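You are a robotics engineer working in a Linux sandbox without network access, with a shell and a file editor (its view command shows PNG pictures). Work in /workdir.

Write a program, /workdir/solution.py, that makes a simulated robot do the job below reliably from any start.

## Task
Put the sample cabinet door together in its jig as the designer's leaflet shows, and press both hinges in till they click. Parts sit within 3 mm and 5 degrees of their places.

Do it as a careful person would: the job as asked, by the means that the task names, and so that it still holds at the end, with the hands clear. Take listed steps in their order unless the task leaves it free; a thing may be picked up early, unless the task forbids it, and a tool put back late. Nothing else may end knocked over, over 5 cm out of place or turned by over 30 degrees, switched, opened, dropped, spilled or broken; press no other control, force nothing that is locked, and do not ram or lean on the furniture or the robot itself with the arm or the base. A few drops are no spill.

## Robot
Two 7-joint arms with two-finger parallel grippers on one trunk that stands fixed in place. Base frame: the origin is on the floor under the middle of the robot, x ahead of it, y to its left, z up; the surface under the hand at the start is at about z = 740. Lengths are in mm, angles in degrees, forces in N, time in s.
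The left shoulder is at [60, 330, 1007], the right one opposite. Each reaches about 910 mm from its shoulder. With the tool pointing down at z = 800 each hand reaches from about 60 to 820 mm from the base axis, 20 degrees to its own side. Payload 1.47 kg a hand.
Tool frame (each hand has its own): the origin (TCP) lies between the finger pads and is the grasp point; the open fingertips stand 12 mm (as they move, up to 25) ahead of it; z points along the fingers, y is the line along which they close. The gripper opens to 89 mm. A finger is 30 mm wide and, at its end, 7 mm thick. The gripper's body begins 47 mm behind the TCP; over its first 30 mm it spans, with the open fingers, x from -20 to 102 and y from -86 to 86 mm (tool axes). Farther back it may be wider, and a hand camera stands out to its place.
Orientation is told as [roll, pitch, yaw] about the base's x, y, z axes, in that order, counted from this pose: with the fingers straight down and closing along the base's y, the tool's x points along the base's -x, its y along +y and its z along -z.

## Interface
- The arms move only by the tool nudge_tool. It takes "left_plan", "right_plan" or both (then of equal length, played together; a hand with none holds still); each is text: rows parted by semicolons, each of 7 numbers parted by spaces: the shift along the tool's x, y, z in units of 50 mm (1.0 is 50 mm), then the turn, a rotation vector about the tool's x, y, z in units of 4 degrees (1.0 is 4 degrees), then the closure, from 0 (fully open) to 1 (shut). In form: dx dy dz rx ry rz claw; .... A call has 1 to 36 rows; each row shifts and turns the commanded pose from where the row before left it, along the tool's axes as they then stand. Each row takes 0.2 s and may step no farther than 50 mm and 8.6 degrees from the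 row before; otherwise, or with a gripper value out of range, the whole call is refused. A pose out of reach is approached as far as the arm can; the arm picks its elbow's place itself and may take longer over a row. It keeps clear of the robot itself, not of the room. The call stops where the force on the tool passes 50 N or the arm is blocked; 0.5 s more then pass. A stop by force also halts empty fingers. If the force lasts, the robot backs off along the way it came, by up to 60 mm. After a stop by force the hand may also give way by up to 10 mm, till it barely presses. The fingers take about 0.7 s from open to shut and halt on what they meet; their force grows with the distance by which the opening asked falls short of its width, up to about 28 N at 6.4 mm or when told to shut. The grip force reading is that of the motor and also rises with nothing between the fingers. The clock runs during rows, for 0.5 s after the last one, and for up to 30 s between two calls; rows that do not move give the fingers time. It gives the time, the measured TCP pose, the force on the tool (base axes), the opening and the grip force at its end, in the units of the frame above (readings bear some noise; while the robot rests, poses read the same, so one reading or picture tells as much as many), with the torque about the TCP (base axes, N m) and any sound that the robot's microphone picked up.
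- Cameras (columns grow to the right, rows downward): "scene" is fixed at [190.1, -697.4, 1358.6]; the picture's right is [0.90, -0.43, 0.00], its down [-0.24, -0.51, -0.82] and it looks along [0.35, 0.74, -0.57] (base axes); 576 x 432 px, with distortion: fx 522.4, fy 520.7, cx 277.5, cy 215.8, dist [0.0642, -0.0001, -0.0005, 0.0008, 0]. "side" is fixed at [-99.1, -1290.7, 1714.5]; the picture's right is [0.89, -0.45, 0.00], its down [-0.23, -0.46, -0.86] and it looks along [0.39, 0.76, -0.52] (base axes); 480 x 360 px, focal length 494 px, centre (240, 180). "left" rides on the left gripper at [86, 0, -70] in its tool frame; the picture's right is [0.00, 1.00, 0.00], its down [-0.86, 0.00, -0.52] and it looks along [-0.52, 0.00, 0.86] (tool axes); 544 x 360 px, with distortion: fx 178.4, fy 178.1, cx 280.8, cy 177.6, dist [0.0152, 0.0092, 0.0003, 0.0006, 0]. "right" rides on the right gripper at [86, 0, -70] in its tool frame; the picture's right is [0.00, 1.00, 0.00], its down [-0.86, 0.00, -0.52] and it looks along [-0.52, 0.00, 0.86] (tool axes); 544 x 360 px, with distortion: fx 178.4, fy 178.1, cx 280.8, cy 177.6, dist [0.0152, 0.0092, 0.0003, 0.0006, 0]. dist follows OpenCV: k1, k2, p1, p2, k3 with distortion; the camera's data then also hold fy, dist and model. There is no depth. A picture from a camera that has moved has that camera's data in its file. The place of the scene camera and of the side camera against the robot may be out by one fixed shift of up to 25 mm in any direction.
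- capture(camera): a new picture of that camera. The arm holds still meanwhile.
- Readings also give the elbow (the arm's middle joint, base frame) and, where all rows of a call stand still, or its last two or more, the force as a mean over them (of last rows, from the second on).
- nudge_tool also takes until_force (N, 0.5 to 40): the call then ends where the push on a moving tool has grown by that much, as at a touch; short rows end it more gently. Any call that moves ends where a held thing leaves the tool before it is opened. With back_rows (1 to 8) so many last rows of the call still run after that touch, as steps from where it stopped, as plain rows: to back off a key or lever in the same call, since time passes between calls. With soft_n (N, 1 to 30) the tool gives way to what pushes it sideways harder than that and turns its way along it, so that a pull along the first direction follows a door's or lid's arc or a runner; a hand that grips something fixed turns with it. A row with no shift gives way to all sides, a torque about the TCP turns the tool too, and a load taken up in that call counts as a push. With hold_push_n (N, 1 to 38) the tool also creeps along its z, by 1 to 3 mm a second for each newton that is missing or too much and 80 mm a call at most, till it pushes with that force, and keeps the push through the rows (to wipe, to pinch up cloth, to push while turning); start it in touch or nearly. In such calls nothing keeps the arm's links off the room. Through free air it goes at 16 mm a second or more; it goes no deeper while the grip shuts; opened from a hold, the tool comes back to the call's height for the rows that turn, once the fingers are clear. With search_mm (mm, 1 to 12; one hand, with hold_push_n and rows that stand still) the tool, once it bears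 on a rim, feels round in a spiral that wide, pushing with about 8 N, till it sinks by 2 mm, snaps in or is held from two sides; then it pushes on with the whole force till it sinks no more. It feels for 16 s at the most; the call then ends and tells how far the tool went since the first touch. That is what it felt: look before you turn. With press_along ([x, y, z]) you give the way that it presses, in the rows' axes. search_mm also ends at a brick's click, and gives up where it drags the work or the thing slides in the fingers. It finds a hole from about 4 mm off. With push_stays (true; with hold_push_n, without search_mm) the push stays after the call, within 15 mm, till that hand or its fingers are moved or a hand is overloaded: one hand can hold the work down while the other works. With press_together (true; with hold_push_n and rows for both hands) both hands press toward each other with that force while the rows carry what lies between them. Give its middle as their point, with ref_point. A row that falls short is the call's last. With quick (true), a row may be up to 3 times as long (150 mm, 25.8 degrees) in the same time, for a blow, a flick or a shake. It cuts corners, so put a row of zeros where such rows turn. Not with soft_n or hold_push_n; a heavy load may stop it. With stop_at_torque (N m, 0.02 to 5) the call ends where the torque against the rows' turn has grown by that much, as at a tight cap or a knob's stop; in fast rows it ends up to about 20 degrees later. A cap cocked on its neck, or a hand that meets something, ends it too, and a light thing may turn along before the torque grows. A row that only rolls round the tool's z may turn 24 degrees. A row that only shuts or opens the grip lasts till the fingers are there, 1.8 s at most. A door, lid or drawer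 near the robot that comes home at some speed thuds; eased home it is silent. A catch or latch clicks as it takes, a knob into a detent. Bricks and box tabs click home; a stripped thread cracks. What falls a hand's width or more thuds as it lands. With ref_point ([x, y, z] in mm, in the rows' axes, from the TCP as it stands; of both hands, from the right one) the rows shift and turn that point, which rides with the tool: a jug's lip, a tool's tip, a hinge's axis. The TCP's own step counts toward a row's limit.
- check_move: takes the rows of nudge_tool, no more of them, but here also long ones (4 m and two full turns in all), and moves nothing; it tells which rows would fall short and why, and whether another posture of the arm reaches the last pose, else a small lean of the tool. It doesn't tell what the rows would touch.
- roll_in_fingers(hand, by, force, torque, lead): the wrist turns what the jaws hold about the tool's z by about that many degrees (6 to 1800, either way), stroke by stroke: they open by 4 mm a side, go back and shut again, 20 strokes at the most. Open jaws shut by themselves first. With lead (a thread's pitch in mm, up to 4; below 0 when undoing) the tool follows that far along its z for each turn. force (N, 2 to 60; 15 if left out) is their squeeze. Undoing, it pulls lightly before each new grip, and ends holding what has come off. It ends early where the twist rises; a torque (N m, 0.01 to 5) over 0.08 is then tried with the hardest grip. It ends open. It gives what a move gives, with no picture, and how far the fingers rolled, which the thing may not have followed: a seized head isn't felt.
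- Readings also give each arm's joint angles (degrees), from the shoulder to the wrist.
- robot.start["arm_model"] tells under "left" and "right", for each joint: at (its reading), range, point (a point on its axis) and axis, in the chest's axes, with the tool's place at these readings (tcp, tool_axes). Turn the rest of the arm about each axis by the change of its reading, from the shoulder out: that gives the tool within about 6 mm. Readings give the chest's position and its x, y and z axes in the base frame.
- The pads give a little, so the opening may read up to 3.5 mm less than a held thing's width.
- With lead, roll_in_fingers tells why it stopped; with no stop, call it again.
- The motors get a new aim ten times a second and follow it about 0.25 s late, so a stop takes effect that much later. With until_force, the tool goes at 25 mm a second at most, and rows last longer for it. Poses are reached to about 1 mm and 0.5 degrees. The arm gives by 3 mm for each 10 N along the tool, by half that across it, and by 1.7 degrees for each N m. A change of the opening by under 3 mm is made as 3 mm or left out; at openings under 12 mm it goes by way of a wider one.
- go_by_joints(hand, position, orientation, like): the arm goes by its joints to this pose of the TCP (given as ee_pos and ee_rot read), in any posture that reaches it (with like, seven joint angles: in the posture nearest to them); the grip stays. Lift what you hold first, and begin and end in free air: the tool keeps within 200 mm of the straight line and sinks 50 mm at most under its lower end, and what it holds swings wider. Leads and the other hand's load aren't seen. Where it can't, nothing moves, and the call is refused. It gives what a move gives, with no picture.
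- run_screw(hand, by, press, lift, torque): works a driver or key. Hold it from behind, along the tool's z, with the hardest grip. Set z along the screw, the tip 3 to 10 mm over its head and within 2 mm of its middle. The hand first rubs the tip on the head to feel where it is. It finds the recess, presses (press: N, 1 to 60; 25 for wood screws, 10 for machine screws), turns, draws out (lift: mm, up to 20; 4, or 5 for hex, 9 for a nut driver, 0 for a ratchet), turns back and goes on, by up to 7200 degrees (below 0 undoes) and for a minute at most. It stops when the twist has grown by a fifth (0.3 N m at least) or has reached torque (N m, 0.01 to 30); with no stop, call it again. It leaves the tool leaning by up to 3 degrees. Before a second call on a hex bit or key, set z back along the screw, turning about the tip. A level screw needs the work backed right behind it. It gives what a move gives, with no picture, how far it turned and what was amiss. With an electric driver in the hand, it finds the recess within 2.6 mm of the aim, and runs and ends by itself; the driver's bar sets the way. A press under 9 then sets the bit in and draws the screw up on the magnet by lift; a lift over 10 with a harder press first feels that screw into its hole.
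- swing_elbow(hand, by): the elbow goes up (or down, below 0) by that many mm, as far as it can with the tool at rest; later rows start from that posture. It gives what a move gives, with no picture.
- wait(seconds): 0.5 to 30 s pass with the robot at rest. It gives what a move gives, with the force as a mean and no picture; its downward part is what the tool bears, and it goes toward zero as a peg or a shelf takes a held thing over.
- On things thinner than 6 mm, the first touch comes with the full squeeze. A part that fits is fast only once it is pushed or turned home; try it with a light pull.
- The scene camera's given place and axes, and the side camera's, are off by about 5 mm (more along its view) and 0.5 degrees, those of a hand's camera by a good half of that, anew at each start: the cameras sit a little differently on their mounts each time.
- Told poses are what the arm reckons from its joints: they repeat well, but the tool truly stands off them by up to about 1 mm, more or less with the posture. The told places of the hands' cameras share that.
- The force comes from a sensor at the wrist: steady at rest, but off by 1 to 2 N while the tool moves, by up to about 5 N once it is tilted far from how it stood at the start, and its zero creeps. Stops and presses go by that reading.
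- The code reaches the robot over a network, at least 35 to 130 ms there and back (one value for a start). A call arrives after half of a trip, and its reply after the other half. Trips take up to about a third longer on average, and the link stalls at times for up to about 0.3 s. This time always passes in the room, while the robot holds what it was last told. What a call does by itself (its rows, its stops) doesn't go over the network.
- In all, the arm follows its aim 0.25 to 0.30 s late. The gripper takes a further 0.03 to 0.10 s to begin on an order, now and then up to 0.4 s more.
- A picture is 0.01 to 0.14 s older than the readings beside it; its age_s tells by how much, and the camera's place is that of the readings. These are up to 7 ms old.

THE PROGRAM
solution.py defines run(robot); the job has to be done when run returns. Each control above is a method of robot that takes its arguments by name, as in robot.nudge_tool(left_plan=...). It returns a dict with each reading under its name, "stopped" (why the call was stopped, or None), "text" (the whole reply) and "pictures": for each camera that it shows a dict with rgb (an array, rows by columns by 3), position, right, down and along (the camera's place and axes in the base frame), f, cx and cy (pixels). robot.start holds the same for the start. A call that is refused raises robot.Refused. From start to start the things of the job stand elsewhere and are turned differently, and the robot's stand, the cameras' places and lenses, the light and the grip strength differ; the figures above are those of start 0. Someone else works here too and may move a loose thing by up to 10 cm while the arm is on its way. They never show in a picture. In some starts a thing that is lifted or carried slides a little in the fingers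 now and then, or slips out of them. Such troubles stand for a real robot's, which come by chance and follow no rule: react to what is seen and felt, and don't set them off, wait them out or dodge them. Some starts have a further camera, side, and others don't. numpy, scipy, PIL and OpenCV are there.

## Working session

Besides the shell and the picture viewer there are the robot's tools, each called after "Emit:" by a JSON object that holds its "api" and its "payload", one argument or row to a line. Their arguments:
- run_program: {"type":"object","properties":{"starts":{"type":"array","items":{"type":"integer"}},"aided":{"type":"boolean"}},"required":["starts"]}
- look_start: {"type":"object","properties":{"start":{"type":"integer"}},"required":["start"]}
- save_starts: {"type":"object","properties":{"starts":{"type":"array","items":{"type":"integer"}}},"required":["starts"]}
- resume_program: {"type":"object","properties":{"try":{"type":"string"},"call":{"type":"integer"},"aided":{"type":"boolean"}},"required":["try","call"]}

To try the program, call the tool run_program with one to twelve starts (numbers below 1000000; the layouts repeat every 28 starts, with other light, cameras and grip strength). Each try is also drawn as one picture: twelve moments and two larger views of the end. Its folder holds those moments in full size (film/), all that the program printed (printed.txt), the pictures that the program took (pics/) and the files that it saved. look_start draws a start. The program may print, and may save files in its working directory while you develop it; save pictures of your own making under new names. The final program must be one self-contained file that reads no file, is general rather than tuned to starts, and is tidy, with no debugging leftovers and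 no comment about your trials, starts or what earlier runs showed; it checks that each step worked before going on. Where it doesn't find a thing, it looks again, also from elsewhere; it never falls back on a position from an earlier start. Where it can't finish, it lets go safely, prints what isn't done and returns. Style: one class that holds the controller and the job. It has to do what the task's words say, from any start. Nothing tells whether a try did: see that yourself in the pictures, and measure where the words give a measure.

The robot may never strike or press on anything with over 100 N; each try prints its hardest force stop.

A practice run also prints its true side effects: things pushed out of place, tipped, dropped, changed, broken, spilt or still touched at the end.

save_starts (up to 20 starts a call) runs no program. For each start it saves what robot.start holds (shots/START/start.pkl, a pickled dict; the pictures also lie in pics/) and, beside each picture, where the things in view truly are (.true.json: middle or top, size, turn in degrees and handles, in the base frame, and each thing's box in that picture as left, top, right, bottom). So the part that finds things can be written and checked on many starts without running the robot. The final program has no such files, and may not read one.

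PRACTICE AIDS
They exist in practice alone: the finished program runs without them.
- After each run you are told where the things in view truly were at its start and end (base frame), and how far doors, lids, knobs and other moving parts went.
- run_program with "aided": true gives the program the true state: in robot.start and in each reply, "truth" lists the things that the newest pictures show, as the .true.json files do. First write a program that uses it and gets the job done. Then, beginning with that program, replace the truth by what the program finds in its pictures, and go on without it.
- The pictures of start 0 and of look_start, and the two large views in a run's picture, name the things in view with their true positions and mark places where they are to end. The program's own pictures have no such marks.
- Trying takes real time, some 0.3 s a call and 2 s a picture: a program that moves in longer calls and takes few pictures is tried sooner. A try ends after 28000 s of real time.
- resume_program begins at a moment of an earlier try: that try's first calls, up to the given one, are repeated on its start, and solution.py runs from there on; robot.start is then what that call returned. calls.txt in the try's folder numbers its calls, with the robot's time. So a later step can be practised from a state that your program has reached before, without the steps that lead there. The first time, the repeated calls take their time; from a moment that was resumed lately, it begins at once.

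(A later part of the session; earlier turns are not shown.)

```bash
cd /workdir && cat src/e_shapes.py src/f_find.py | tail -n +331; cat src/g_grips.py src/h_seats.py
```

```text
    rolls = np.array([turn(np.eye(3)[long], roll) @ pose(-edge.mean(0)) for roll in range(0, 360, 5) for edge in edges[:2]])
    for start, end in space_lines(lines, 2 * half[long], jig, solids):
        along = unit(end - start)
        rotation = Rotation.align_vectors(along, np.eye(3)[long])[0].as_matrix()
        frames = np.concatenate([pose(middle, rotation) @ rolls
                                 for middle in (start + half[long] * along, end - half[long] * along)])
        frames = frames[could_rest(jig, shape, frames) & (box_gaps(frames @ shrunk(shape.solids[0], 3), 0, solids, 1.0) > 0)]
        cover = line_cover(apply(frames, edges.reshape(-1, 3)).reshape(-1, 2, 3), lines)
        cover = np.sqrt(cover).reshape(len(frames), len(edges)).sum(1)
        for _ in range(min(2, len(frames))):
            guesses.append((cover.max(), frames[cover.argmax()]))
            cover[same_place(shape, frames, guesses[-1][1], 10, 15)] = 0
    return [frame for _, frame in sorted(guesses, key=lambda guess: -guess[0])]


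def views_for(shape, views):
    """Brass glints too much for its edges to tell, so hinges are fitted to their silhouettes."""
    if shape is not HINGE:
        return views
    masks = [cv2.morphologyEx(cv2.GaussianBlur(brassiness(view.image), (0, 0), 0.7), cv2.MORPH_CLOSE,
                              cv2.getStructuringElement(cv2.MORPH_ELLIPSE, (7, 7))) for view in views]
    return [SimpleNamespace(**{**vars(view), "image": np.dstack([100 * mask] * 3)})
            for view, mask in zip(views, masks)]


def patch_spots(view, mask, heights):
    """The points that each small patch of the mask would cover at each of the heights."""
    count, labels, stats, _ = cv2.connectedComponentsWithStats(mask.astype(np.uint8))
    for label in range(1, count):
        if 25 < stats[label, cv2.CC_STAT_AREA] < 6000:
            sights, eye = rays(view, np.argwhere(labels == label)[:, ::-1]), view.camera[:3, 3]
            for height in heights:
                spots = eye + sights * ((height - eye[2]) / sights[:, 2:].clip(max=-0.05))
                if np.ptp(spots, axis=0).max() < 70:
                    yield spots


def hinge_guesses(view, jig):
    """Poses of a hinge, lying or standing at likely heights, behind each brass patch."""
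    for spots in patch_spots(view, view.image[..., 0] > 50, jig[2, 3] + np.array([-2, 7, 16, 27, 52])):
        x, y = np.linalg.eigh(np.cov(spots[:, :2].T))[1][:, 1]
        for yaw in np.degrees(np.arctan2(y, x)) + np.array([0, -35, 35]):
            yield pose(spots.mean(0)) @ turn(Z, yaw) @ turn(Y, 90)
        yield pose(spots.mean(0))


def standing_guesses(views, shape, jig, solids):
    """Poses of a slat in a rack, of a stile on its edge, or of a rail that stands on a tenon."""
    if shape is SLAT:
        near = nearest_views(views, apply(jig, RACK_PLACES[3, :3, 3]), 6)
        return [max((rack @ shift(y=along) for along in range(-100, 101, 3)),
                    key=lambda frame: support(near, SLAT, frame, solids, 1.5)[0])
                for rack in jig @ RACK_PLACES if box_distance(rack[:3, 3], solids, 5) > 0]
    if shape is STILE:
        return plan_matches(views, jig[2, 3] + STILE_HEIGHT, lambda image: whiteness(image).clip(60, 180),
                            STILE_BODY, 12, range(-90, 90, 3), 3.0)[:12]
    tenons = [spots.mean(0) for view in views
              for spots in patch_spots(view, warmth(view.image) > WOOD, jig[2, 3] + np.array([125, 135]))
              if on_table(jig, spots.mean(0))]
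    woods = [warmth(colour_samples(views, tenon[None], NO_BOXES)) > WOOD for tenon in tenons]
    order = np.argsort([-wood.sum() / (len(wood) + 2) for wood in woods])
    return [pose(tenons[index] - 62.5 * Z) @ turn(Z, yaw) for index in order[:6] for yaw in range(0, 180, 30)]


def holes_up(views, frame, solids):
    """The stile's pose slid and turned over till its two holes lie on those in the pictures."""
    frames = [frame @ turn(Y, over) @ shift(y=along) for over in (0, 180) for along in range(-60, 61, 3)]
    scores = [support(views, HOLES, guess, solids, 1.5)[0] for guess in frames]
    if max(scores) < 0.45:
        return min(frame, frame @ turn(Y, 180), key=lambda guess: guess[2, 2])
    return frames[np.argmax(scores)]


def same_place(shape, first, second, distance, angle):
    """Whether two poses of a part agree, half turns about its axes aside."""
    likeness = np.abs((first * second)[..., :3, 2 if shape is HINGE else 0:3].sum(-2)).min(-1)
    return ((np.linalg.norm((first - second)[..., :3, 3], axis=-1) < distance)
            & (likeness > np.cos(np.radians(angle))))


def body_colour(views, shape, frame, solids):
    """Colour samples from the part's uppermost face."""
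    up = np.abs(frame[2, :3]).argmax()
    grid = np.array(list(itertools.product((-0.8, -0.4, 0.4, 0.8), repeat=2)))
    points = apply(frame @ shape.solids[0], np.insert(grid, up, np.sign(frame[2, up]), axis=1))
    return colour_samples(views, points, np.concatenate([solids, frame @ shape.screens]))


def colour_match(views, shape, frame, solids):
    """Between zero and one: how well the colours at this pose suit the part."""
    if shape is HINGE:
        core = apply(frame, [(x, y, z) for x, y in ((4, 0), (-4, 0), (0, 4), (0, -4))
                             for z in (-11, -5, 5, 11)])
        brass = colour_samples(views, core, solids)[:, 0] / 100
        return min(1, 1.3 * brass.sum() / max(len(brass), 8))
    body = body_colour(views, shape, frame, solids)
    if len(body) < 6:
        return 0.0
    tint, bright = usual(warmth(body)), usual(body[:, 1])
    if shape is SLAT:
        return float(tint < TEAL or (tint > 0.1 and bright > 120))
    if shape is STILE:
        return float(abs(tint) < 0.6 and bright > 130)
    tenons = colour_samples(views, apply(frame, list(itertools.product((-4, 4), (-7, 7), (-64, 64)))),
                            np.concatenate([solids, frame @ shape.screens]))
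    return np.clip(2.5 * (usual(warmth(tenons)) - tint), 0, 1) * (abs(tint) < 0.8)


def likelihood(views, shape, frame, solids):
    """How well edges and colours bear out a part at this pose; about 0.8 for a true one."""
    edges = support(views, shape, frame, solids, 1.5 if shape is HINGE else 1.0)[0]
    return edges * colour_match(views, shape, frame, solids)


def patch_guesses(views, shape, jig, solids):
    """Poses of such parts behind patches of their colour, those guessed most often first."""
    guesses, votes = [], []
    for view in views:
        for guess in hinge_guesses(view, jig) if shape is HINGE else box_guesses(view, shape):
            if could_rest(jig, shape, guess):
                alike = np.flatnonzero(same_place(shape, np.reshape(guesses, (-1, 4, 4)), guess, 6, 10))
                if len(alike):
                    votes[alike[0]] += 1
                else:
                    guesses.append(guess)
                    votes.append(1)
    if shape is HINGE:
        votes = [colour_match(views, shape, guess, solids) for guess in guesses]
    return [guesses[index] for index in np.argsort(np.negative(votes), kind="stable")[:150]]


def find_parts(views, shape, count, jig, solids, expected=()):
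    """Up to so many poses at which the views show such parts, clear of the solids."""
    core = box_skin(shape.solids[:1] @ box(0.5, 0.6, 0.6), 10)
    views, found, doubtful = views_for(shape, views), [], []

    def others():
        return np.concatenate([solids] + [other @ shape.solids for other in found])

    def free(frame, sunk=0):
        return (len(found) < count and could_rest(jig, shape, frame)
                and box_distance(apply(frame, core), others(), 5).min() > -sunk)

    def weigh(guess, slack, reaches):
        near = nearest_views(views, guess[:3, 3], 6)
        frame = fit_pose(near, shape, guess, others(), slack, reaches)
        if shape is STILE and free(frame):
            frame = holes_up(near, frame, others())
        frame = fit_pose(near, shape, frame, others(), np.divide(slack, 2), (2, 2))
        score = likelihood(views, shape, frame, others()) if free(frame) else 0
        if score > SURE:
            found.append(frame)
        elif score > LIKELY:
            doubtful.append((score, frame))

    for guess in expected:
        weigh(guess, (1, 0.5), (2,))
    sources = {HINGE.name: [patch_guesses], RAIL.name: [patch_guesses, standing_guesses, line_guesses]}
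    for source in sources.get(shape.name, [standing_guesses, patch_guesses, line_guesses]):
        for guess in source(views, shape, jig, others()) if len(found) < count else ():
            if free(guess, 8):
                weigh(guess, (12, 12), (4, 3) if shape is SLAT or shape is HINGE else (7, 4, 3))
    for _, frame in sorted(doubtful, key=lambda fit: -fit[0]):
        if free(frame):
            found.append(frame)
    return found


def groove_signs(view, frame, solids):
    """For the rail's sides at -y and +y: above zero if the view shows a groove, below if none.

    A groove shows as a dark band on the side and as a dark notch in the shoulders.
    """
    across, signs = np.linspace(-9, 9, 19), np.zeros(2)
    end = np.sign(apply(inverse(frame), view.camera[:3, 3])[2])
    strips = ([(22.5, z) for z in range(-40, 41, 10)], [(y, end * 53.5) for y in (17, 18, 19, 20)])
    for (index, side), strip in itertools.product(enumerate((-1, 1)), strips):
        points = apply(frame, [(x, side * y, z) for y, z in strip for x in across])
        seen = visible(view, points, np.concatenate([solids, frame @ RAIL.solids]))
        pixels = project(view, points).reshape(len(strip), -1, 2)
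        along = np.gradient(pixels[:, 9], axis=0)
        span = np.abs(cross_2d(pixels[:, -1] - pixels[:, 0], unit(along)))
        rows = seen.reshape(len(strip), -1).all(1) & (span > 8) & (np.linalg.norm(along, axis=1) > 0.6)
        if rows.sum() >= 3:
            profile = np.log(np.median(colours(view, pixels[rows]).mean(2), 0).clip(0) + 15)
            rim = np.minimum(np.maximum.accumulate(profile), np.maximum.accumulate(profile[::-1])[::-1])
            signs[index] += (np.clip((rim - profile).max() / 0.1 - 1.2, -1, 1)
                             * min(2, (np.median(span[rows]) - 7) / 5))
    return signs


def screw_signs(view, frame, solids):
    """For the hinge's ends at -z and +z: above zero if the view shows a screw, below if none.

    The steel screw is bluer than the brass round it, in light as in shade.
    """
    rim, signs = ring(5.3)[:, 0], np.zeros(2)
    spots = np.array([(x, y, 0) for x, y in itertools.product(range(-3, 4), repeat=2) if x * x + y * y < 11])
    for index, end in enumerate((-1, 1)):
        points = apply(frame, np.r_[rim, spots] + end * HINGE_LENGTH / 2 * Z)
        sight = view.camera[:3, 3] - points.mean(0)
        size = 2 * HINGE_RADIUS * view.focal[0] * end * (frame[:3, 2] @ sight) / (sight @ sight)
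        if size > 7 and visible(view, points[len(rim):], solids).all():
            red, _, blue = colours(view, project(view, points)).clip(0).T
            steel = blue / (red + 12)
            contrast = np.percentile(steel[len(rim):], 90) - np.percentile(steel[:len(rim)], 65)
            signs[index] = np.clip(contrast / 0.08 - 1.5, -1, 1) * min(1, (size - 6) / 4)
    return signs


def lying_flat(frame, jig):
    """A hinge's pose, laid exactly flat if it is low enough to lie on the board or the table."""
    height = apply(inverse(jig), frame[:3, 3])[2] - HINGE_RADIUS
    floor = 0 if height > -BOARD_THICKNESS / 2 else -BOARD_THICKNESS
    if height - floor > 2.5 or abs(frame[2, 2]) > 0.4:
        return frame
    axis = unit(frame[:3, 2] * (1, 1, 0))
    across = unit(np.cross(frame[:3, 1], axis))
    return pose(frame[:3, 3] + (floor - height) * Z, np.c_[across, np.cross(axis, across), axis])


# ---------------------------------------------------------------------------------------- grips

FINGER_PLAY = 12.0
APPROACH, LIFT, HOVER = 80.0, 60.0, 30.0
SKEWS = ([(0, 0)], [(15, 0), (-15, 0), (30, 0), (-30, 0), (0, 4), (0, 7), (0, 10)])
# Shifts along and across a part and turns about the vertical to try where it lands on a ledge.
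DODGES = {"rail": [(x, y, 0) for x, y in ((2, 0), (-2, 0), (0, 2), (0, -2), (4, 0), (-4, 0))],
          "slat": [(1.3, 0, 0), (-1.3, 0, 0), (0, 0, 0.8), (0, 0, -0.8), (2.5, 0, 0), (-2.5, 0, 0),
                   (1.3, 1.5, 0.8), (-1.3, -1.5, 0.8), (1.3, -1.5, -0.8), (-1.3, 1.5, -0.8)],
          "hinge stile": [(1.3, 0, 0), (-1.3, 0, 0), (0, 0, 0.5), (0, 0, -0.5), (0, 2, 0), (0, -2, 0),
                          (2.6, 0, 0), (-2.6, 0, 0)],
          "hinge": [(x, y, 0) for x, y in ((1.5, 0), (-1.5, 0), (0, 1.5), (0, -1.5))]}
# How far short of its seat a part may be let go, with the cost of that, and the push that seats it.
SHORTS = {"slat": ((0, 0), (6, 1.5), (12, 3), (20, 4), (32, 5), (50, 6), (75, 7)), "hinge": ((8, 0),)}
PUSHES = {"rail": 12, "slat": 8, "hinge stile": 20, "hinge": 40}
# Shifts along the tool's x and z and turns about its y by which a part may have slid.
SLIDES = [(0, 0, 0), (5, 0, 0), (-5, 0, 0), (0, 6, 0), (0, 0, 8), (0, 0, -8), (0, 12, 0),
          (12, 0, 0), (-12, 0, 0), (0, 0, 18), (0, 0, -18)]
DEAR = 10.0
MOST_MOVES, MOST_SETBACKS = 80, 14


def make_grips(shape, closing):
    """Tool poses in the part's frame that pinch it along one of its axes, and their costs."""
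    half = box_parts(shape.solids[0])[2]
    width, axis = 2 * half[closing], np.eye(3)[closing]
    short, long = sorted({0, 1, 2} - {closing}, key=lambda index: half[index])
    half = half.clip(max=90)

    def grid(short_ticks, long_ticks):
        return np.array([u * np.eye(3)[short] + v * np.eye(3)[long]
                         for u in short_ticks for v in long_ticks])

    touch, play, angles = half[[short, long]], half[[short, long]] - (2, 0), range(0, 360, 10)
    if shape is HINGE and closing == 2:
        touch, play, angles = (4, 4), (5, 12), (90,)
    elif shape is HINGE:
        touch[0] = 0.5
    face = grid(np.linspace(-1, 1, 12) * touch[0], np.linspace(-1, 1, 45) * touch[1])
    tips = grid(np.linspace(-1, 1, 11) * play[0], np.linspace(-1, 1, 13) * play[1])
    along = np.eye(3)[long]
    turns = np.array([turn(axis, angle) @ pose(rotation=np.c_[side * np.cross(axis, along), side * axis, along])
                      for angle in angles for side in (-1, 1)])
    tools = (np.array([pose(tip) for tip in tips])[:, None] @ turns).reshape(-1, 4, 4)
    local = apply(inverse(tools), face)
    touching = (np.abs(local[..., 0]) < 13.5) & (local[..., 2] < -1.5) & (local[..., 2] > -36)
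    counts = touching.sum(1)
    centres = touching @ face / counts.clip(1)[:, None]
    tools = tools @ shift(z=-fingertip(width))
    body = np.concatenate([gripper_boxes(width)[4:], gripper_boxes(width + FINGER_PLAY)[4:]])
    good = (counts > 0.3 * counts.max()) & (box_gaps(tools[:, None] @ body, 0, shape.solids).min(1) > 5)
    good &= box_gaps(tools[:, None] @ gripper_boxes(width)[4:6], 0, shape.solids).min(1) > 3
    costs = counts.max() / counts.clip(1) + ((centres / (25, 25, 45)) ** 2).sum(1)
    return SimpleNamespace(width=width, tools=tools[good], centres=centres[good], costs=costs[good])


GRIPS = {shape.name: [make_grips(shape, axis) for axis in axes]
         for shape, axes in ((RAIL, (1, 0)), (SLAT, (0, 2)), (STILE, (0,)), (HINGE, (1, 2)))}


def room_costs(tools, opening, sweeps, obstacles):
    """Grows as the gripper, swept from each tool pose, comes near obstacles; infinite at a touch."""
    solids, costs = gripper_boxes(opening), np.zeros(len(tools))
    sweeps = np.broadcast_to(sweeps, (len(tools), 3))
    for pieces, least, enough, scale in ((solids[:4], 1.4, 3.5, 2), (solids[4:], 4, 12.0, 6)):
        live = np.flatnonzero(np.isfinite(costs))
        gaps = box_gaps(tools[live, None] @ pieces, sweeps[live, None], obstacles, enough).min(1)
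        costs[live] += np.where(gaps > least, ((enough - gaps) / scale) ** 2, np.inf)
    return costs


def make_goal(frame, cost=0.0, seat=None, short=0.0):
    """A pose at which to let go of a part: on the board, or in a seat and short of its end."""
    return SimpleNamespace(frame=shift(z=short) @ frame, home=frame, cost=cost, seat=seat, short=short,
                           depth=0.0 if seat is None else seat.depth - short)


def cheapest(plans):
    return min((plan for plan in plans if plan is not None), key=lambda plan: plan.cost, default=None)


# ---------------------------------------------------------------------------------- the leaflet

SHOULDER = STILE_HEIGHT + RAIL_LENGTH
DOOR_TOP = SHOULDER + STILE_HEIGHT
HINGE_PROUD = 17.0
STILE_SEAT = shift(z=SHOULDER + STILE_HEIGHT / 2)


def make_seat(step, name, shape, kind, frame, mouth, guide, lead=0.0):
    """A part's place in the jig's frame.

    The part enters at the height of the mouth, after passing between other parts for the length
    of the lead. The guide is what a camera sees of the mouth.
    """
    foot = apply(frame @ shape.solids, -Z)[:, 2].min()
    return SimpleNamespace(step=step, name=name, shape=shape, kind=kind, frame=frame, guide=guide,
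                           lead=lead, mouth=np.r_[frame[:2, 3], mouth], depth=mouth - foot + lead)


def rail_seat(name, kind, y):
    frame = shift(0, y, STILE_HEIGHT + RAIL_LENGTH / 2) @ turn(Z, 180 * (y > 0))
    return make_seat(0, name, RAIL, kind, frame, STILE_HEIGHT, JIG)


def rail_tops(places):
    edges = np.r_[box_edges(RAIL_BODY, True), TENON_EDGES[TENON_EDGES[:, 0, 2] > 0]].reshape(-1, 3)
    frames = [shift(0, y, SHOULDER - RAIL_LENGTH / 2) for y in places]
    return make_shape(NO_BOXES, [apply(frame, edges).reshape(-1, 2, 3) for frame in frames], 3)


def slat_seat(row, kind, side):
    frame = shift(0, side * RAIL_PITCH / 2, STILE_HEIGHT - GROOVE_DEPTH + 40 * row - 20)
    return make_seat(row, f"the {kind} slat of row {row}", SLAT, kind, frame, SHOULDER,
                     rail_tops((0, side * RAIL_PITCH)), TENON_LENGTH)


def hinge_seat(name, y):
    guide = make_shape(NO_BOXES, [box_edges(STILE_SEAT @ STILE_BODY, True), ring(7.0) + (0, y, DOOR_TOP)], 4)
    return make_seat(5, name, HINGE, "hinge", shift(0, y, DOOR_TOP + HINGE_PROUD - HINGE_LENGTH / 2), DOOR_TOP, guide)


SEATS = [rail_seat("the middle rail", "middle", 0), rail_seat("the left end rail", "end", RAIL_PITCH),
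         rail_seat("the right end rail", "end", -RAIL_PITCH),
         *[slat_seat(row, kind, side) for row in (1, 2, 3) for kind, side in (("teal", 1), ("cream", -1))],
         make_seat(4, "the hinge stile", STILE, "stile", STILE_SEAT, SHOULDER + TENON_LENGTH,
                   rail_tops((-RAIL_PITCH, 0, RAIL_PITCH))),
         hinge_seat("the left hinge", 130), hinge_seat("the right hinge", -130)]
LAST_STEP = {seat.shape.name: seat.step for seat in SEATS}
```

```bash
cd /workdir && cat src/m_control.py
```

```text
# ------------------------------------------------------------------------------------ the robot

# Where each hand looks in the jig's frame: x, y, the tool's yaw and the camera's distance.
SURVEY = {"left": [(0, 60, 10, 260), (0, 150, 90, 220), (0, 260, 180, 260), (0, 80, 270, 220)],
          "right": [(80, -120, -10, 260), (70, -330, -10, 260), (-130, -300, -10, 260),
                    (0, -320, -90, 260), (110, -300, 180, 260), (110, -60, 180, 260),
                    (-120, -100, 180, 260), (0, -150, 90, 260)]}
# The room that is left to the leaflet and the loose parts until they have been seen.
UNSEEN = np.array([shift(235, 0, -9) @ turn(Y, 28) @ box((0, 20), 260, (0, 320)),
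                   box(240, (-450, 400), (0, 100))])
# Where to look for a part that the survey has not shown.
SEARCH = {"left": [(x, y, None, 240) for y in (420, 230, 40) for x in (-180, 130)],
          "right": [(x, y, None, 240) for y in (-420, -250, -80) for x in (-180, 130)]}


class DoorAssembler:
    """Moves the arms, keeps track of the parts and builds the door."""

    def __init__(self, robot):
        self.robot = robot
        self.reading = robot.start
        self.arms = {hand: arm_model(robot.start["arm_model"][hand], robot.start["chest position"],
                                     hand == "left") for hand in HANDS}
        self.closure = dict.fromkeys(HANDS, 0.0)
        self.aims = dict.fromkeys(HANDS)
        self.held = dict.fromkeys(HANDS)
        self.mounts = dict.fromkeys(HANDS, CAMERA_MOUNT)
        self.gains = dict.fromkeys(HANDS, np.ones(3, np.float32))
        self.random = np.random.default_rng(0)
        self.trails = {hand: [] for hand in HANDS}
        self.rests = dict.fromkeys(HANDS)
        self.working = None
        self.failed_grasps = []
        self.clicked = False
        self.jig = None
        self.leaflet = NO_BOXES
        self.unseen = NO_BOXES
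        self.parts = []
        self.views = []

    # ---- readings and plain moves

    def tool(self, hand):
        angles = Rotation.from_euler("xyz", self.reading[f"{hand}_ee_rot"], degrees=True)
        return pose(self.reading[f"{hand}_ee_pos"], angles.as_matrix() @ TOOL_DOWN)

    def joints(self, hand):
        return np.array(self.reading[f"{hand}_joint angles"], float)

    def opening(self, hand):
        return self.reading[f"{hand}_opening"]

    def force(self, hand):
        return np.array(self.reading[f"{hand}_wrist_force"], float)

    def aim(self, hand):
        """The pose that the arm was last sent to, which its rows start from."""
        aim, give = self.aims[hand], 8 + 1.5 * np.linalg.norm(self.force(hand))
        return self.tool(hand) if aim is None or apart(aim, self.tool(hand))[0] > give else aim

    def nudge(self, hand, rows, **options):
        """Plays rows of shift (mm) and turn (degrees) in tool axes; tells if the call stopped."""
        rows, aim = np.array(rows, float), self.aim(hand)
        plan = ";".join(" ".join(f"{value:.5f}" for value in (*row[:3] / 50, *row[3:] / 4,
                                                              self.closure[hand])) for row in rows)
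        self.reading = self.robot.nudge_tool(**{f"{hand}_plan": plan}, **options)
        for row in rows:
            aim = twisted(aim, np.r_[row[:3], np.radians(row[3:])])
        self.aims[hand] = None if self.reading["stopped"] else aim
        self.clicked |= any(sound in self.reading["text"] for sound in ("snap", "click"))
        return bool(self.reading["stopped"])

    def slide(self, hand, target, step=20.0, **options):
        """Goes straight to the target in rows of at most step mm; tells if the call stopped."""
        twist = twist_between(self.aim(hand), target)
        count = int(min(36, 1 + max(np.linalg.norm(twist[:3]) / step,
                                    np.degrees(np.linalg.norm(twist[3:])) / 4)))
        rows = [np.r_[Rotation.from_rotvec(twist[3:] * row / count).inv().apply(twist[:3]),
                      np.degrees(twist[3:])] / count for row in range(count)]
        return self.nudge(hand, rows, **options)

    def set_opening(self, hand, opening):
        closure = float(np.clip(1 - opening / FULL_OPENING, 0, 1))
        if closure != self.closure[hand]:
            self.closure[hand] = closure
            self.nudge(hand, np.zeros((1, 6)))

    # ---- keeping clear

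    def fixtures(self):
        return self.jig @ np.concatenate([JIG.solids, RACKS])

    def part_solids(self, without=None):
        return np.concatenate([NO_BOXES] + [part.pose @ part.shape.solids for part in self.parts
                                            if part is not without and part.hand is None])

    def obstacles(self, without=None):
        return np.concatenate([self.jig @ ROOM, TRUNK, self.fixtures(), self.leaflet,
                               self.unseen, self.part_solids(without)])

    def hand_solids(self, hand):
        """The gripper and what it holds, in the tool's frame."""
        solids, part = gripper_boxes(self.opening(hand)), self.held[hand]
        return solids if part is None else np.concatenate([solids, part.grip @ part.shape.solids])

    def other_arm(self, hand):
        """The balls and boxes of the other arm, as it will stand while this one works."""
        other = other_hand(hand)
        arm, joints = self.arms[other], self.joints(other)
        if self.working == other and not self.held[other] and self.rests[other] is not None:
            joints = self.rests[other]
        return link_balls(arm, joints[None])[0], tool_poses(arm, joints[None]) @ self.hand_solids(other)

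    def arm_clearance(self, hand, joints, obstacles):
        """For each posture, how near the links come to the obstacles and to the other arm."""
        balls, radii = link_balls(self.arms[hand], joints)[:, 3:], LINK_BALLS[3:, 4]
        others, other_gripper = self.other_arm(hand)
        gaps = np.linalg.norm(balls[:, :, None] - others, axis=-1) - LINK_BALLS[:, 4] - 10
        distances = box_distance(balls, np.concatenate([obstacles, other_gripper]), 100)
        return (np.minimum(distances, gaps.min(2)) - radii).min(1)

    def path_clearance(self, hand, joints, obstacles, gripper=None):
        """The same for the whole arm with its gripper and load."""
        arm, (others, other_gripper) = self.arms[hand], self.other_arm(hand)
        skin = box_skin(self.hand_solids(hand) if gripper is None else gripper, 20)
        skin = apply(tool_poses(arm, joints), skin)
        balls = np.concatenate([link_balls(arm, joints)[:, :15], others[None].repeat(len(joints), 0)], 1)
        gaps = (np.linalg.norm(skin[:, ::7, None] - balls[:, None], axis=-1)
                - np.r_[LINK_BALLS[:15, 4], LINK_BALLS[:, 4]] - 10)
        return np.min([box_distance(skin, np.concatenate([obstacles, other_gripper]), 40).min(1),
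                       gaps.min((1, 2)), self.arm_clearance(hand, joints, obstacles)], axis=0)

    def posture_costs(self, hand, joints, obstacles):
        room = self.arm_clearance(hand, joints, obstacles)
        return np.where(room > 12, posture_cost(self.arms[hand], joints) + ((35 - room).clip(0) / 15) ** 2, np.inf)

    def postures(self, hand, targets, obstacles, travel=0.0):
        """For each tool pose the best clear posture and its cost, infinite where there is none."""
        arm, targets = self.arms[hand], np.asarray(targets)
        best, costs = np.zeros((len(targets), 7)), np.full(len(targets), np.inf)
        near = np.flatnonzero(within_reach(arm, targets))
        if len(near):
            seeds = posture_seeds(arm, targets[near])
            seeds = np.concatenate([seeds, np.tile(self.joints(hand), (len(near), 1, 1))], 1)
            joints, arrived = solve_joints(arm, targets[near].repeat(seeds.shape[1], 0),
                                           seeds.reshape(-1, 7))
            cost = np.where(arrived, travel * np.abs(joints - self.joints(hand)).max(1) / 100, np.inf)
            if arrived.any():
                cost[arrived] += self.posture_costs(hand, joints[arrived], obstacles)
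            cost = cost.reshape(len(near), -1)
            best[near] = joints.reshape(len(near), -1, 7)[np.arange(len(near)), cost.argmin(1)]
            costs[near] = cost.min(1)
        return best, costs

    def route(self, hand, goal, margin):
        """Postures that lead to the goal on straight joint moves that keep the margin, or None."""
        arm, obstacles = self.arms[hand], self.obstacles()
        ends = np.array([self.joints(hand), goal])
        at_ends = self.path_clearance(hand, ends, obstacles)
        checked = {}
        if at_ends[1] < 1:
            return None

        def clear(first, second):
            path = np.linspace(first, second, 3 + int(np.abs(second - first).max() / 3))
            away = np.abs(path[:, None] - ends).max(2)
            wanted = np.minimum(margin, (at_ends - 1.5 + 0.5 * (away - 2).clip(0)).min(1))
            return (self.path_clearance(hand, path, obstacles) > wanted).all()

        if clear(*ends):
            return [goal]
        tools = tool_poses(arm, ends)
        lifted = [shift(-back, 0, height) @ tools @ shift(z=-away) for back, height, away in (
            (0, 60, 0), (0, 0, 70), (40, 130, 0), (0, 90, 60), (100, 220, 0))]
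        raised, arrived = solve_joints(arm, np.concatenate(lifted), np.tile(ends, (len(lifted), 1)))
        nodes = np.concatenate([ends, raised[arrived], np.reshape(self.trails[hand][-8:], (-1, 7))])
        for spread in (0.5, 1, 1.5, 2):
            first, second = nodes[self.random.integers(len(nodes), size=(2, 120))]
            samples = first + (second - first) * self.random.normal(0.5, 0.5, (120, 7)).clip(0, 1)
            samples += spread * self.random.normal(0, (15, 20, 10, 20, 30, 25, 10), samples.shape)
            samples = samples.clip(arm.range[:, 0] + 8, arm.range[:, 1] - 8)
            nodes = np.r_[nodes, samples[self.path_clearance(hand, samples, obstacles) > margin + 8][:30]]
            lengths = 15 + np.linalg.norm((nodes[:, None] - nodes) * JOINT_WEIGHTS, axis=-1)
            for _ in range(80):
                for edge in (edge for edge, free in checked.items() if not free):
                    lengths[edge] = lengths[edge[::-1]] = np.inf
                onward = dijkstra(lengths, indices=1, return_predecessors=True)[1]
                if onward[0] < 0:
                    break
                path = [0]
                while path[-1] != 1:
                    edge = (path[-1], onward[path[-1]])
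                    if edge not in checked:
                        checked[edge] = clear(*nodes[list(edge)])
                    if not checked[edge]:
                        break
                    path.append(edge[1])
                else:
                    return list(nodes[path[1:]])
        return None

    def swing(self, hand, goal, splits=3):
        """One straight joint move, halved while it is long or the robot refuses it."""
        start = self.joints(hand)
        if np.abs(goal - start)[:6].max() < 50 or not splits:
            target = tool_poses(self.arms[hand], goal[None])[0]
            angles = Rotation.from_matrix(target[:3, :3] @ TOOL_DOWN).as_euler("xyz", degrees=True)
            try:
                self.reading = self.robot.go_by_joints(
                    hand=hand, position=target[:3, 3].tolist(), orientation=angles.tolist(),
                    like=goal.tolist())
                self.aims[hand] = None if self.reading["stopped"] else target
                self.trails[hand].append(goal)
                return not self.reading["stopped"]
            except self.robot.Refused:
                if not splits:
                    return False
        return self.swing(hand, (start + goal) / 2, splits - 1) and self.swing(hand, goal, splits - 1)

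    def withdraw(self, hand, opening=None):
        """Backs the hand out of a tight place on the straight way that leaves it most room.

        Tells if the fingers then have room to go to the opening.
        """
        tool, obstacles, lengths = self.aim(hand), self.obstacles(), np.arange(0, 201, 8.0)
        needed = None if opening is None else gripper_sweep(self.opening(hand), opening)
        if self.path_clearance(hand, self.joints(hand)[None], obstacles, needed)[0] > 15:
            return True
        ways = []
        for way in unit([Z, Z - tool[:3, 2], -tool[:3, 2], Z - X]):
            tools = np.array([pose(way * length) @ tool for length in lengths])
            joints, arrived = solve_joints(self.arms[hand], tools, np.tile(self.joints(hand), (len(tools), 1)))
            room = np.where(arrived, self.path_clearance(hand, joints, obstacles), -99)
            gained = room if needed is None else self.path_clearance(hand, joints, obstacles, needed)
            merit = gained.clip(max=24) - 6 * (room[0] - np.minimum.accumulate(room)) - lengths / 40
            ways.append((merit.max(), gained[merit.argmax()], tools[merit.argmax()]))
        _, gained, target = max(ways, key=lambda way: way[0])
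        if apart(tool, target)[0] > 1 and self.slide(hand, target, 10):
            return False
        return gained > 3

    def travel(self, hand, goal):
        """Takes the arm to a posture through free air; tells if it arrived."""
        self.withdraw(hand)
        route = self.route(hand, goal, 22) or self.route(hand, goal, 10)
        return route is not None and all(self.swing(hand, posture) for posture in route)

    def reach_any(self, hand, targets, penalties=0.0):
        """Goes to the most convenient of the tool poses and gives its index, or None."""
        obstacles = self.obstacles()
        joints, costs = self.postures(hand, targets, obstacles, travel=1.0)
        costs = np.where(self.path_clearance(hand, joints, obstacles) > 12, costs + penalties, np.inf)
        for index in np.argsort(costs)[:4]:
            if np.isfinite(costs[index]) and self.travel(hand, joints[index]):
                return index
        return None

    def park(self, hand):
        """Takes the arm up and out of the other one's way; tells if it got there."""
        sign = self.arms[hand].sign
        rests = [shift(x, -y * sign, z) @ turn(Z, -yaw * sign) @ pose(rotation=TOOL_DOWN)
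                 for x, y, z in ((290, 300, 1180), (330, 260, 1160)) for yaw in range(45, 320, 45)]
        if self.reach_any(hand, rests) is None:
            return False
        self.rests[hand] = self.joints(hand)
        return True

    def make_ready(self, hand, opening):
        """Parks the other arm and sets the fingers where they have room; tells if that worked."""
        other = other_hand(hand)
        if not self.held[other]:
            if self.working != hand:
                self.working = other
                if not self.park(other):
                    return False
            self.working = hand
        if abs(opening - self.opening(hand)) > 2:
            if not (self.withdraw(hand, opening) or self.park(hand)):
                return False
            self.set_opening(hand, opening)
        return True

    # ---- looking

    def view_of(self, hand, picture):
        view = make_view(picture, hand, self.tool(hand), self.mounts[hand], self.opening(hand))
        view.image *= self.gains[hand]
        return view

    def snap(self, hand):
        return self.view_of(hand, self.robot.capture(camera=hand)["pictures"][hand])

    def look_at(self, hand, point, distance, yaws, leans=(0, 15, 30)):
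        """A picture of the point with the tool at one of the yaws, leaning out as need be."""
        outward = unit(np.cross(Z, point - self.arms[hand].points[0]))
        choices = list(itertools.product(yaws, leans, (0, 50, 100)))
        targets = [pose(point) @ turn(outward, -lean) @ turn(Z, yaw) @ pose(rotation=TOOL_DOWN)
                   @ pose(-apply(CAMERA_MOUNT, unit((0, -0.3, 1)) * (distance + farther)))
                   for yaw, lean, farther in choices]
        if self.reach_any(hand, targets, np.dot(choices, (0, 0.1, 0.06))) is None:
            return None
        return self.snap(hand)

    def survey(self, places, unseen):
        """Pictures of the places, first by one hand and then by the other, clear of the unseen."""
        views, self.unseen = [], self.jig @ unseen
        for hand in HANDS[::-1] if self.working == "right" else HANDS:
            for x, y, yaw, distance in places[hand] if self.make_ready(hand, FULL_OPENING) else ():
                yaws = self.random.uniform(0, 360, 3) if yaw is None else [yaw, yaw - 20, yaw + 20]
                views.append(self.look_at(hand, apply(self.jig, (x, y, 20)), distance, yaws))
        self.unseen = NO_BOXES
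        return [view for view in views if view is not None]

    def glance(self):
        """Pictures that show the board, taken from where the hands start; the wrists roll if need be."""
        views = [self.view_of(hand, self.reading["pictures"][hand]) for hand in HANDS]
        for _ in range(3):
            if support(views, JIG, find_board(views), NO_BOXES)[0] > JIG_SHOWN:
                return views
            for hand in HANDS:
                self.swing(hand, self.joints(hand) - 70 * np.sign(self.arms[hand].at[6]) * np.eye(7)[6])
                views.append(self.snap(hand))
        return views

    def find_jig(self):
        """Finds the jig and the leaflet and calibrates the cameras; gives the pictures taken."""
        views = self.glance()
        for _ in range(2):
            self.jig = find_board(views)
            views += self.survey(SURVEY, UNSEEN)
            self.jig, self.mounts = calibrate(views, JIG, self.jig, NO_BOXES)
            if support(views, JIG, self.jig, NO_BOXES)[0] > JIG_SHOWN:
                break
        else:
            raise LookupError("the jig is not to be seen")
        white = apply(self.jig, [(x, y, STILE_HEIGHT) for x in (-8, 8) for y in range(-190, 191, 10)])
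        for hand in HANDS:
            own = [view for view in views if view.hand == hand]
            self.gains[hand] = 200 / usual(colour_samples(own, white, self.jig @ JIG.solids))
            for view in own:
                view.image *= self.gains[hand]
        self.leaflet = find_leaflet(views, self.jig) @ LEAFLET.solids
        return views
```

```bash
cd /workdir && cat src/n_plan.py src/o_handle.py
```

```text
    # ---- planning

    def reach_costs(self, hand, tools, ways):
        """What it costs the arm to stand at each tool pose and to go the ways from it."""
        arm, obstacles = self.arms[hand], self.obstacles()
        keys = np.c_[tools[:, :3, 3] / 25, tools[:, :3, 1:3].reshape(-1, 6) * 10].round()
        _, chosen, spread = np.unique(keys + 0.0, axis=0, return_index=True, return_inverse=True)
        joints, costs = self.postures(hand, tools[chosen], obstacles)
        for way in ways:
            live = np.flatnonzero(np.isfinite(costs))
            if len(live):
                moved, arrived = solve_joints(arm, way(tools[chosen[live]]), joints[live], 20)
                costs[live] = np.where(arrived, np.maximum(costs[live], self.posture_costs(
                    hand, moved, obstacles)), np.inf)
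        return costs[spread.ravel()], joints[spread.ravel()]

    def pick_options(self, hand, part, frame, grips, skews):
        """The tool poses, opening and costs of the grips on the part, for each skew of the hand.

        A skewed hand is yawed or leans outward; as it closes, the part turns to suit it.
        """
        obstacles, frames, options = self.obstacles(without=part), [frame], []
        if part.shape is HINGE:
            level = levelled(frame, 2)
            level = min(level, level @ turn(Z, 90), key=lambda spun: abs(spun[2, 1]))
            spins = range(0, 180, 30) if abs(frame[2, 2]) > 0.7 else (0, 15, -15)
            spins = range(0, 360, 15) if grips.width == HINGE_LENGTH else spins
            frames = [level @ turn(Z, spin) for spin in spins]
        for start, (yaw, lean) in itertools.product(frames, skews):
            tools, pivots = start @ grips.tools, apply(start, grips.centres)
            pivots[:, 2] = start[2, 3] - np.abs((start @ part.shape.solids[0])[2, :3]).sum()
            outward = unit(np.cross(pivots - self.arms[hand].points[0], Z))
            turns = Rotation.from_rotvec(yaw * Z + lean * outward, degrees=True).as_matrix()
            tools[:, :3, 3] = pivots + np.einsum("nij,nj->ni", turns, tools[:, :3, 3] - pivots)
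            tools[:, :3, :3] = turns @ tools[:, :3, :3]
            opening = min(FULL_OPENING, grips.width / np.cos(np.radians(yaw)) + FINGER_PLAY
                          + 40 * np.tan(np.radians(abs(yaw) + lean)))
            costs = (yaw / 15) ** 2 + (lean / 3) ** 2 + (tools[:, 2, 1] / 0.5) ** 2
            costs[tools[:, 2, 2] > 0.2] = np.inf
            for failed in self.failed_grasps:
                costs += 3 * np.exp(-(((tools - failed)[:, :3] / (0.3, 0.3, 0.3, 20)) ** 2).sum((1, 2)))
            live = np.flatnonzero(np.isfinite(costs))
            costs[live] += room_costs(tools[live], opening, -APPROACH * tools[live, :3, 2], obstacles)
            live = np.flatnonzero(np.isfinite(costs))
            costs[live] += room_costs(tools[live], grips.width, LIFT * Z, obstacles) / 2
            live = np.flatnonzero(np.isfinite(costs))
            lifted = (tools[live] @ inverse(grips.tools[live]))[:, None] @ shrunk(part.shape.solids, 3)
            costs[live] += np.where(box_gaps(lifted, LIFT * Z, obstacles, 1.0).min(1) > 0, 0, 10)
            options.append(SimpleNamespace(tools=tools, costs=costs, opening=opening))
        return options

    def place_options(self, part, goals, grips, wanted):
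        """For each goal, the tool poses that bring the part there in the wanted grips, and costs."""
        obstacles, options = self.obstacles(without=part), []
        loose = np.concatenate([NO_BOXES] + [other.pose @ other.shape.solids for other in self.loose(part)])
        for goal in goals:
            tools = goal.frame @ grips.tools
            free = box_gaps(goal.home @ part.shape.solids, (goal.depth + goal.short) * Z, loose).min() > 0
            costs = np.where(wanted & free & (tools[:, 2, 2] < 0.3), goal.cost, np.inf)
            live = np.flatnonzero(np.isfinite(costs))
            costs[live] += room_costs(tools[live], grips.width + FINGER_PLAY, (goal.depth + HOVER) * Z,
                                      obstacles)
            if goal.seat is not None:
                sight = unit(apply(tools, CAMERA_MOUNT[:3, 3]) + (goal.depth + 5) * Z
                             - apply(self.jig, goal.seat.mouth))
                costs += ((0.6 - sight[:, 2]).clip(0) / 0.15) ** 2
            options.append(SimpleNamespace(tools=tools, costs=costs, goal=goal))
        return options

    def add_reach(self, hand, options, wanted, ways, before=None):
        """Each wanted grip's best option once the arm's reach is counted: cost, index, posture."""
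        costs = np.where(wanted, [option.costs for option in options], np.inf)
        joints, live = np.zeros(costs.shape + (7,)), np.isfinite(costs)
        if live.any():
            tools = np.array([option.tools for option in options])[live]
            extra, joints[live] = self.reach_costs(hand, tools, ways)
            costs[live] += extra
        if before is not None:
            costs += np.abs(joints - before).max(-1) / 200
        best, each = costs.argmin(0), np.arange(costs.shape[1])
        return costs[best, each], best, joints[best, each]

    def plans(self, hand, part, frame, goals, skews):
        """The best way, for each kind of grip, to take the part from the frame to one of the goals."""
        rise = max(goal.depth for goal in goals) + HOVER
        for grips in GRIPS[part.shape.name]:
            picks = self.pick_options(hand, part, frame, grips, skews)
            wanted = np.isfinite([pick.costs for pick in picks]).any(0)
            places = self.place_options(part, goals, grips, wanted)
            wanted &= np.isfinite([place.costs for place in places]).any(0)
            pick_costs, pick, pick_joints = self.add_reach(hand, picks, wanted, (
                lambda tools: tools @ shift(z=-APPROACH), lambda tools: shift(z=LIFT) @ tools))
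            place_costs, place, place_joints = self.add_reach(hand, places, np.isfinite(pick_costs), (
                lambda tools: shift(z=rise) @ tools,), pick_joints)
            costs = grips.costs + pick_costs + place_costs
            best = costs.argmin()
            if np.isfinite(costs[best]):
                yield SimpleNamespace(
                    hand=hand, part=part, cost=costs[best], width=grips.width,
                    grip=inverse(grips.tools[best]), opening=picks[pick[best]].opening,
                    grasp=picks[pick[best]].tools[best], pick_joints=pick_joints[best],
                    goal=places[place[best]].goal, place_joints=place_joints[best],
                    detail=(grips.costs[best], pick_costs[best], place_costs[best]))

    def hands_for(self, point):
        return sorted(HANDS, key=lambda hand: np.linalg.norm(point - self.arms[hand].points[0]))

    def direct_plan(self, part, goals):
        """The cheapest way to a goal in one grip; harder ways are tried only while it is dear."""
        found = []
        for skews, hand in itertools.product(SKEWS if goals else (), self.hands_for(part.pose[:3, 3])):
            found += self.plans(hand, part, part.pose, goals, skews)
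            if found and cheapest(found).cost < min(goal.cost for goal in goals) + 6:
                break
        return cheapest(found)

    def resting_places(self, hand, part):
        """For each heading, a free and handy place where the part could lie on the board."""
        shape, shoulder = part.shape, self.arms[hand].points[0]
        flat = np.eye(4) if shape is STILE else turn(Y, 90)
        extent = np.abs((flat @ shape.solids)[:, :3]).sum(2).max(0)
        spots = np.array([shift(x, y, extent[2]) for x in range(-160, 181, 15) for y in range(-380, 381, 15)])
        obstacles = np.concatenate([self.fixtures(), self.leaflet, self.part_solids(without=part),
                                    [self.jig @ box(50, 215, (0, DOOR_TOP))]])
        for yaw in range(0, 360, 30):
            frames = self.jig @ spots @ turn(Z, yaw)
            corners = apply(frames, list(itertools.product(*zip(extent * 0.7, extent * -0.7))))
            on_board = np.abs(apply(inverse(self.jig @ BOARD), corners.reshape(-1, 3))[:, :2]) < 1
            room = box_gaps(frames @ box(*extent), LIFT * Z, obstacles, 45.0)
            reach = np.linalg.norm(frames[:, :2, 3] - shoulder[:2], axis=1)
            costs = ((45 - room) / 15) ** 2 + ((reach - 500) / 100) ** 2
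            costs[(room < 10) | ~on_board.reshape(len(frames), -1).all(1)] = np.inf
            if np.isfinite(costs.min()):
                yield frames[costs.argmin()] @ flat

    def staging_plan(self, part, goals, then):
        """A move to a place from which the part gets to a goal, as things will then stand."""
        for hand in self.hands_for(part.pose[:3, 3]):
            stops = []
            for frame in self.resting_places(hand, part):
                onward = cheapest(then.plans(hand, part, frame, goals, SKEWS[0]))
                if onward is not None and onward.cost < DEAR - 1:
                    stops += [make_goal(frame @ same, cost=onward.cost + 3) for same in part.shape.symmetries]
            plan = self.direct_plan(part, stops)
            if plan is not None:
                return plan
        return None

    def plan(self, part, goals):
        """The next move of the part: to a goal, or else to a place from which it can get there."""
        direct = self.direct_plan(part, goals)
        if not goals or (direct is not None and direct.cost < DEAR):
            return direct
        return cheapest([direct, self.staging_plan(part, goals, self)])

    def clearing_plan(self, part, goals):
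        """A move that takes away a loose part that lies near this one or near its goals."""
        cramped = np.concatenate([frame @ part.shape.solids for frame in [part.pose] + [goal.home for goal in goals]])
        gaps = [(box_gaps(cramped, LIFT * Z, other.pose @ other.shape.solids, 40.0).min(), other)
                for other in self.loose(part)]
        for gap, other in sorted(gaps, key=lambda pair: pair[0]):
            if gap < 30:
                places = self.resting_places(self.hands_for(other.pose[:3, 3])[0], other)
                plan = self.direct_plan(other, [make_goal(frame @ same) for frame in places
                                                for same in other.shape.symmetries])
                if plan is not None:
                    return plan
        return None

    def foreseen(self, part):
        """The seat that the part would get last, and a copy of the assembler as things then stand."""
        last = [seat for seat in SEATS if seat.kind == self.reading_of(part)[0]
                and (seat.shape is not RAIL or any(seat is empty for empty in self.empty_seats()))][-1]
        then = copy.copy(self)
        then.parts = [other for other in self.loose() if other is part or LAST_STEP[other.shape.name] > last.step] + [
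            SimpleNamespace(shape=seat.shape, pose=self.jig @ seat.frame, seat=seat, hand=None)
            for seat in SEATS if seat.step <= last.step and seat is not last]
        return last, then

    # ---- keeping track of the parts

    def screens(self, without=None):
        return np.concatenate([self.jig @ ROOM[:2], self.fixtures(), shift(x=10) @ self.leaflet,
                               self.part_solids(without)])

    def loose(self, without=None):
        return [part for part in self.parts if not (part.seat or part.hand or part is without)]

    def look_from(self, points, direction, hands=None, in_the_way=NO_BOXES, nearest=140):
        """A close picture that shows the points from about that direction, or None."""
        middle, screens = np.mean(points, 0), np.concatenate([self.screens(), in_the_way])
        sights = unit(unit(direction) + 0.45 * self.random.uniform(-1, 1, (24, 3)))
        eyes = middle + sights * nearest * self.random.uniform(1, 1.65, (24, 1))
        eyes = [eye for eye in eyes if eye[2] > middle[2] + 30
                and hidden(eye, points, screens, -0.5).mean() < 0.35]
        for hand in hands or self.hands_for(middle) if eyes else ():
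            outward = unit(np.cross(middle - self.arms[hand].points[0], Z))
            turns = [turn(outward, lean) @ turn(Z, yaw) @ pose(rotation=TOOL_DOWN) @ pose(-CAMERA_MOUNT[:3, 3])
                     for lean in (0, 20, 40) for yaw in range(0, 360, 30)]
            tools = np.array([pose(eye) @ lean for eye in eyes for lean in turns])
            local = apply(inverse(tools), points)
            flat = apply(inverse(CAMERA_MOUNT), local.reshape(-1, 3))
            shown = ((np.abs(flat[:, :2]) < flat[:, 2:] * (1.2, 0.85)).all(1)
                     & ~hidden(CAMERA_MOUNT[:3, 3], local.reshape(-1, 3), gripper_boxes(FULL_OPENING)[:-2], 2))
            tools = tools[shown.reshape(len(tools), -1).all(1)]
            tools = tools[box_gaps(tools[:, None] @ gripper_sweep(FULL_OPENING, 0), 0, self.obstacles(), 16.0).min(1) > 15]
            if len(tools) and self.make_ready(hand, FULL_OPENING):
                offsets = apply(tools, CAMERA_MOUNT[:3, 3]) - middle
                if self.reach_any(hand, tools, np.linalg.norm(offsets, axis=1) / 30
                                  + 5 * np.linalg.norm(unit(offsets) - unit(direction), axis=1)) is not None:
                    return self.snap(hand)
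        return None

    def refit(self, part, views, slack, reaches=(4, 3, 2, 2)):
        """The part's pose as the views show it, and how well they bear it out."""
        views, screens = views_for(part.shape, views), self.screens(without=part)
        frame = fit_pose(views, part.shape, part.pose, screens, slack, reaches)
        score = support(views, part.shape, frame, screens, 1.5)[0]
        return lying_flat(frame, self.jig) if part.shape is HINGE else frame, score

    def fit_grip(self, part, views, slides, slack):
        """The held part's likeliest pose from each of the slides in the fingers, and its support."""
        shape, screens, tool = part.shape, self.screens(), self.tool(part.hand)
        raw = views[-1]
        views, closing = views_for(shape, views), np.abs(part.grip[1, :3])
        slack = (0.4 + np.multiply(slack[0], 1 - closing), 0.3 + slack[1] * closing)
        fits = [fit_pose(views, shape, tool @ shift(x, 0, z) @ turn(Y, angle) @ part.grip, screens, slack,
                         (8, 5, 3, 2)) for x, z, angle in slides]
        scores = [support(views, shape, fit, screens)[0] + 0.05 * (not any(slide))
                  for fit, slide in zip(fits, slides)]
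        frame = fits[np.argmax(scores)]
        self.note("grip%d" % len(views), max(scores), twist_between(tool @ part.grip, frame) * (1, 1, 1, 57, 57, 57), self.truth(part, frame), view=raw, part=part, frame=frame)
        return frame, max(scores)

    def check_grip(self, part, view, doubtful=False):
        """Measures how the part sits in the fingers; tells if the pictures show it there.

        The hand's own camera sees a slat edge on and can only tell where it ends. If the part
        seems to have slid, the other hand's camera looks at it from the side.
        """
        shape, believed = part.shape, self.held_pose(part)
        edge_on = shape is SLAT and abs(part.grip[1, 0]) > 0.7
        if edge_on:
            paint = usual(body_colour([view], shape, believed, NO_BOXES))
            painted = SimpleNamespace(**{**vars(view), "paint": paint if paint.any() else None})
            frame, score = self.fit_grip(part, [painted], SLIDES[:1], ((0, 4, 0), 0))
        else:
            frame, score = self.fit_grip(part, [view], SLIDES[:7], (5, 6))
        corners = box_edges(shape.solids[0]).reshape(-1, 3)

        def moved():
            return np.linalg.norm(apply(frame, corners) - apply(believed, corners), axis=1).max()

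        if doubtful or score < 0.3 or moved() > 3.5:
            beside = self.look_at_load(part)
            if beside is not None:
                frame, score = self.fit_grip(part, [view, beside], SLIDES, (6, 8))
            doubtful = moved() > 2
        if not doubtful and (edge_on or shape is HINGE):
            frame = believed
        if score < 0.3:
            return False
        part.pose, part.grip = frame, inverse(view.tool) @ frame
        self.study(part, [view])
        view.gripper = np.concatenate([view.gripper, frame @ shape.solids])
        return True

    def look_at_load(self, part):
        """A picture of the held part from the side, taken by the other hand, or None."""
        tool, watcher = self.tool(part.hand), other_hand(part.hand)
        gripper = tool @ gripper_boxes(self.opening(part.hand))
        points = apply(self.held_pose(part) @ part.shape.solids[0], list(itertools.product((-1, 1), repeat=3)))
        toward = unit((self.arms[watcher].points[0] - tool[:3, 3]) * (1, 1, 0))
        side = tool[:3, 1] * np.sign(tool[:3, 1] @ toward)
        view = self.look_from(points, side + 0.5 * toward + 0.6 * Z, [watcher], gripper, 180)
        if view is not None:
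            view.gripper = np.concatenate([view.gripper, gripper])
            self.park(watcher)
        return view

    def sight(self, seat, views):
        """The jig's pose that lays the seat's mouth on the pictures; None if it is not there."""
        built = [inverse(self.jig) @ part.pose @ part.shape.screens for part in self.parts if part.seat]
        loose = [part.pose @ part.shape.solids for part in self.loose()]
        guide = SimpleNamespace(outline=seat.guide.outline, screens=np.concatenate([JIG.solids, *built]))
        screens = np.concatenate([NO_BOXES, *loose])
        jig = fit_pose(views, guide, self.jig, screens, ((1.5, 1.5, 0.5), (0.05, 0.05, 0.2)), (4, 3, 2, 2))
        score, count = support(views, guide, jig, screens)
        self.note("sight", score, count, apply(jig, seat.mouth) - apply(self.jig, seat.mouth), np.degrees(twist_between(self.jig, jig)[5]), view=views[-1], shapes=[(guide, jig)])
        if count < 12:
            return self.jig
        return jig if score > 0.35 else None

    def shows(self, part, views):
        return self.refit(part, views, (1, 0.7), (3, 2))[1] > 0.4

    def look_in_seat(self, seat, views):
        """The pose of a part that sits in the seat or is on its way in, or None."""
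        shape, screens = seat.shape, self.screens()
        views = views_for(shape, nearest_views(views, apply(self.jig, seat.mouth), 6))
        frames = [shift(z=height) @ self.jig @ seat.frame for height in np.arange(0, seat.depth + 2, 3)]
        frame = max(frames, key=lambda guess: support(views, shape, guess, screens, 2.0)[0])
        frame = fit_pose(views, shape, frame, screens, (2, 2), (3, 2, 2))
        self.note("in seat", seat.name, likelihood(views, shape, frame, screens))
        return frame if likelihood(views, shape, frame, screens) > SURE else None
```

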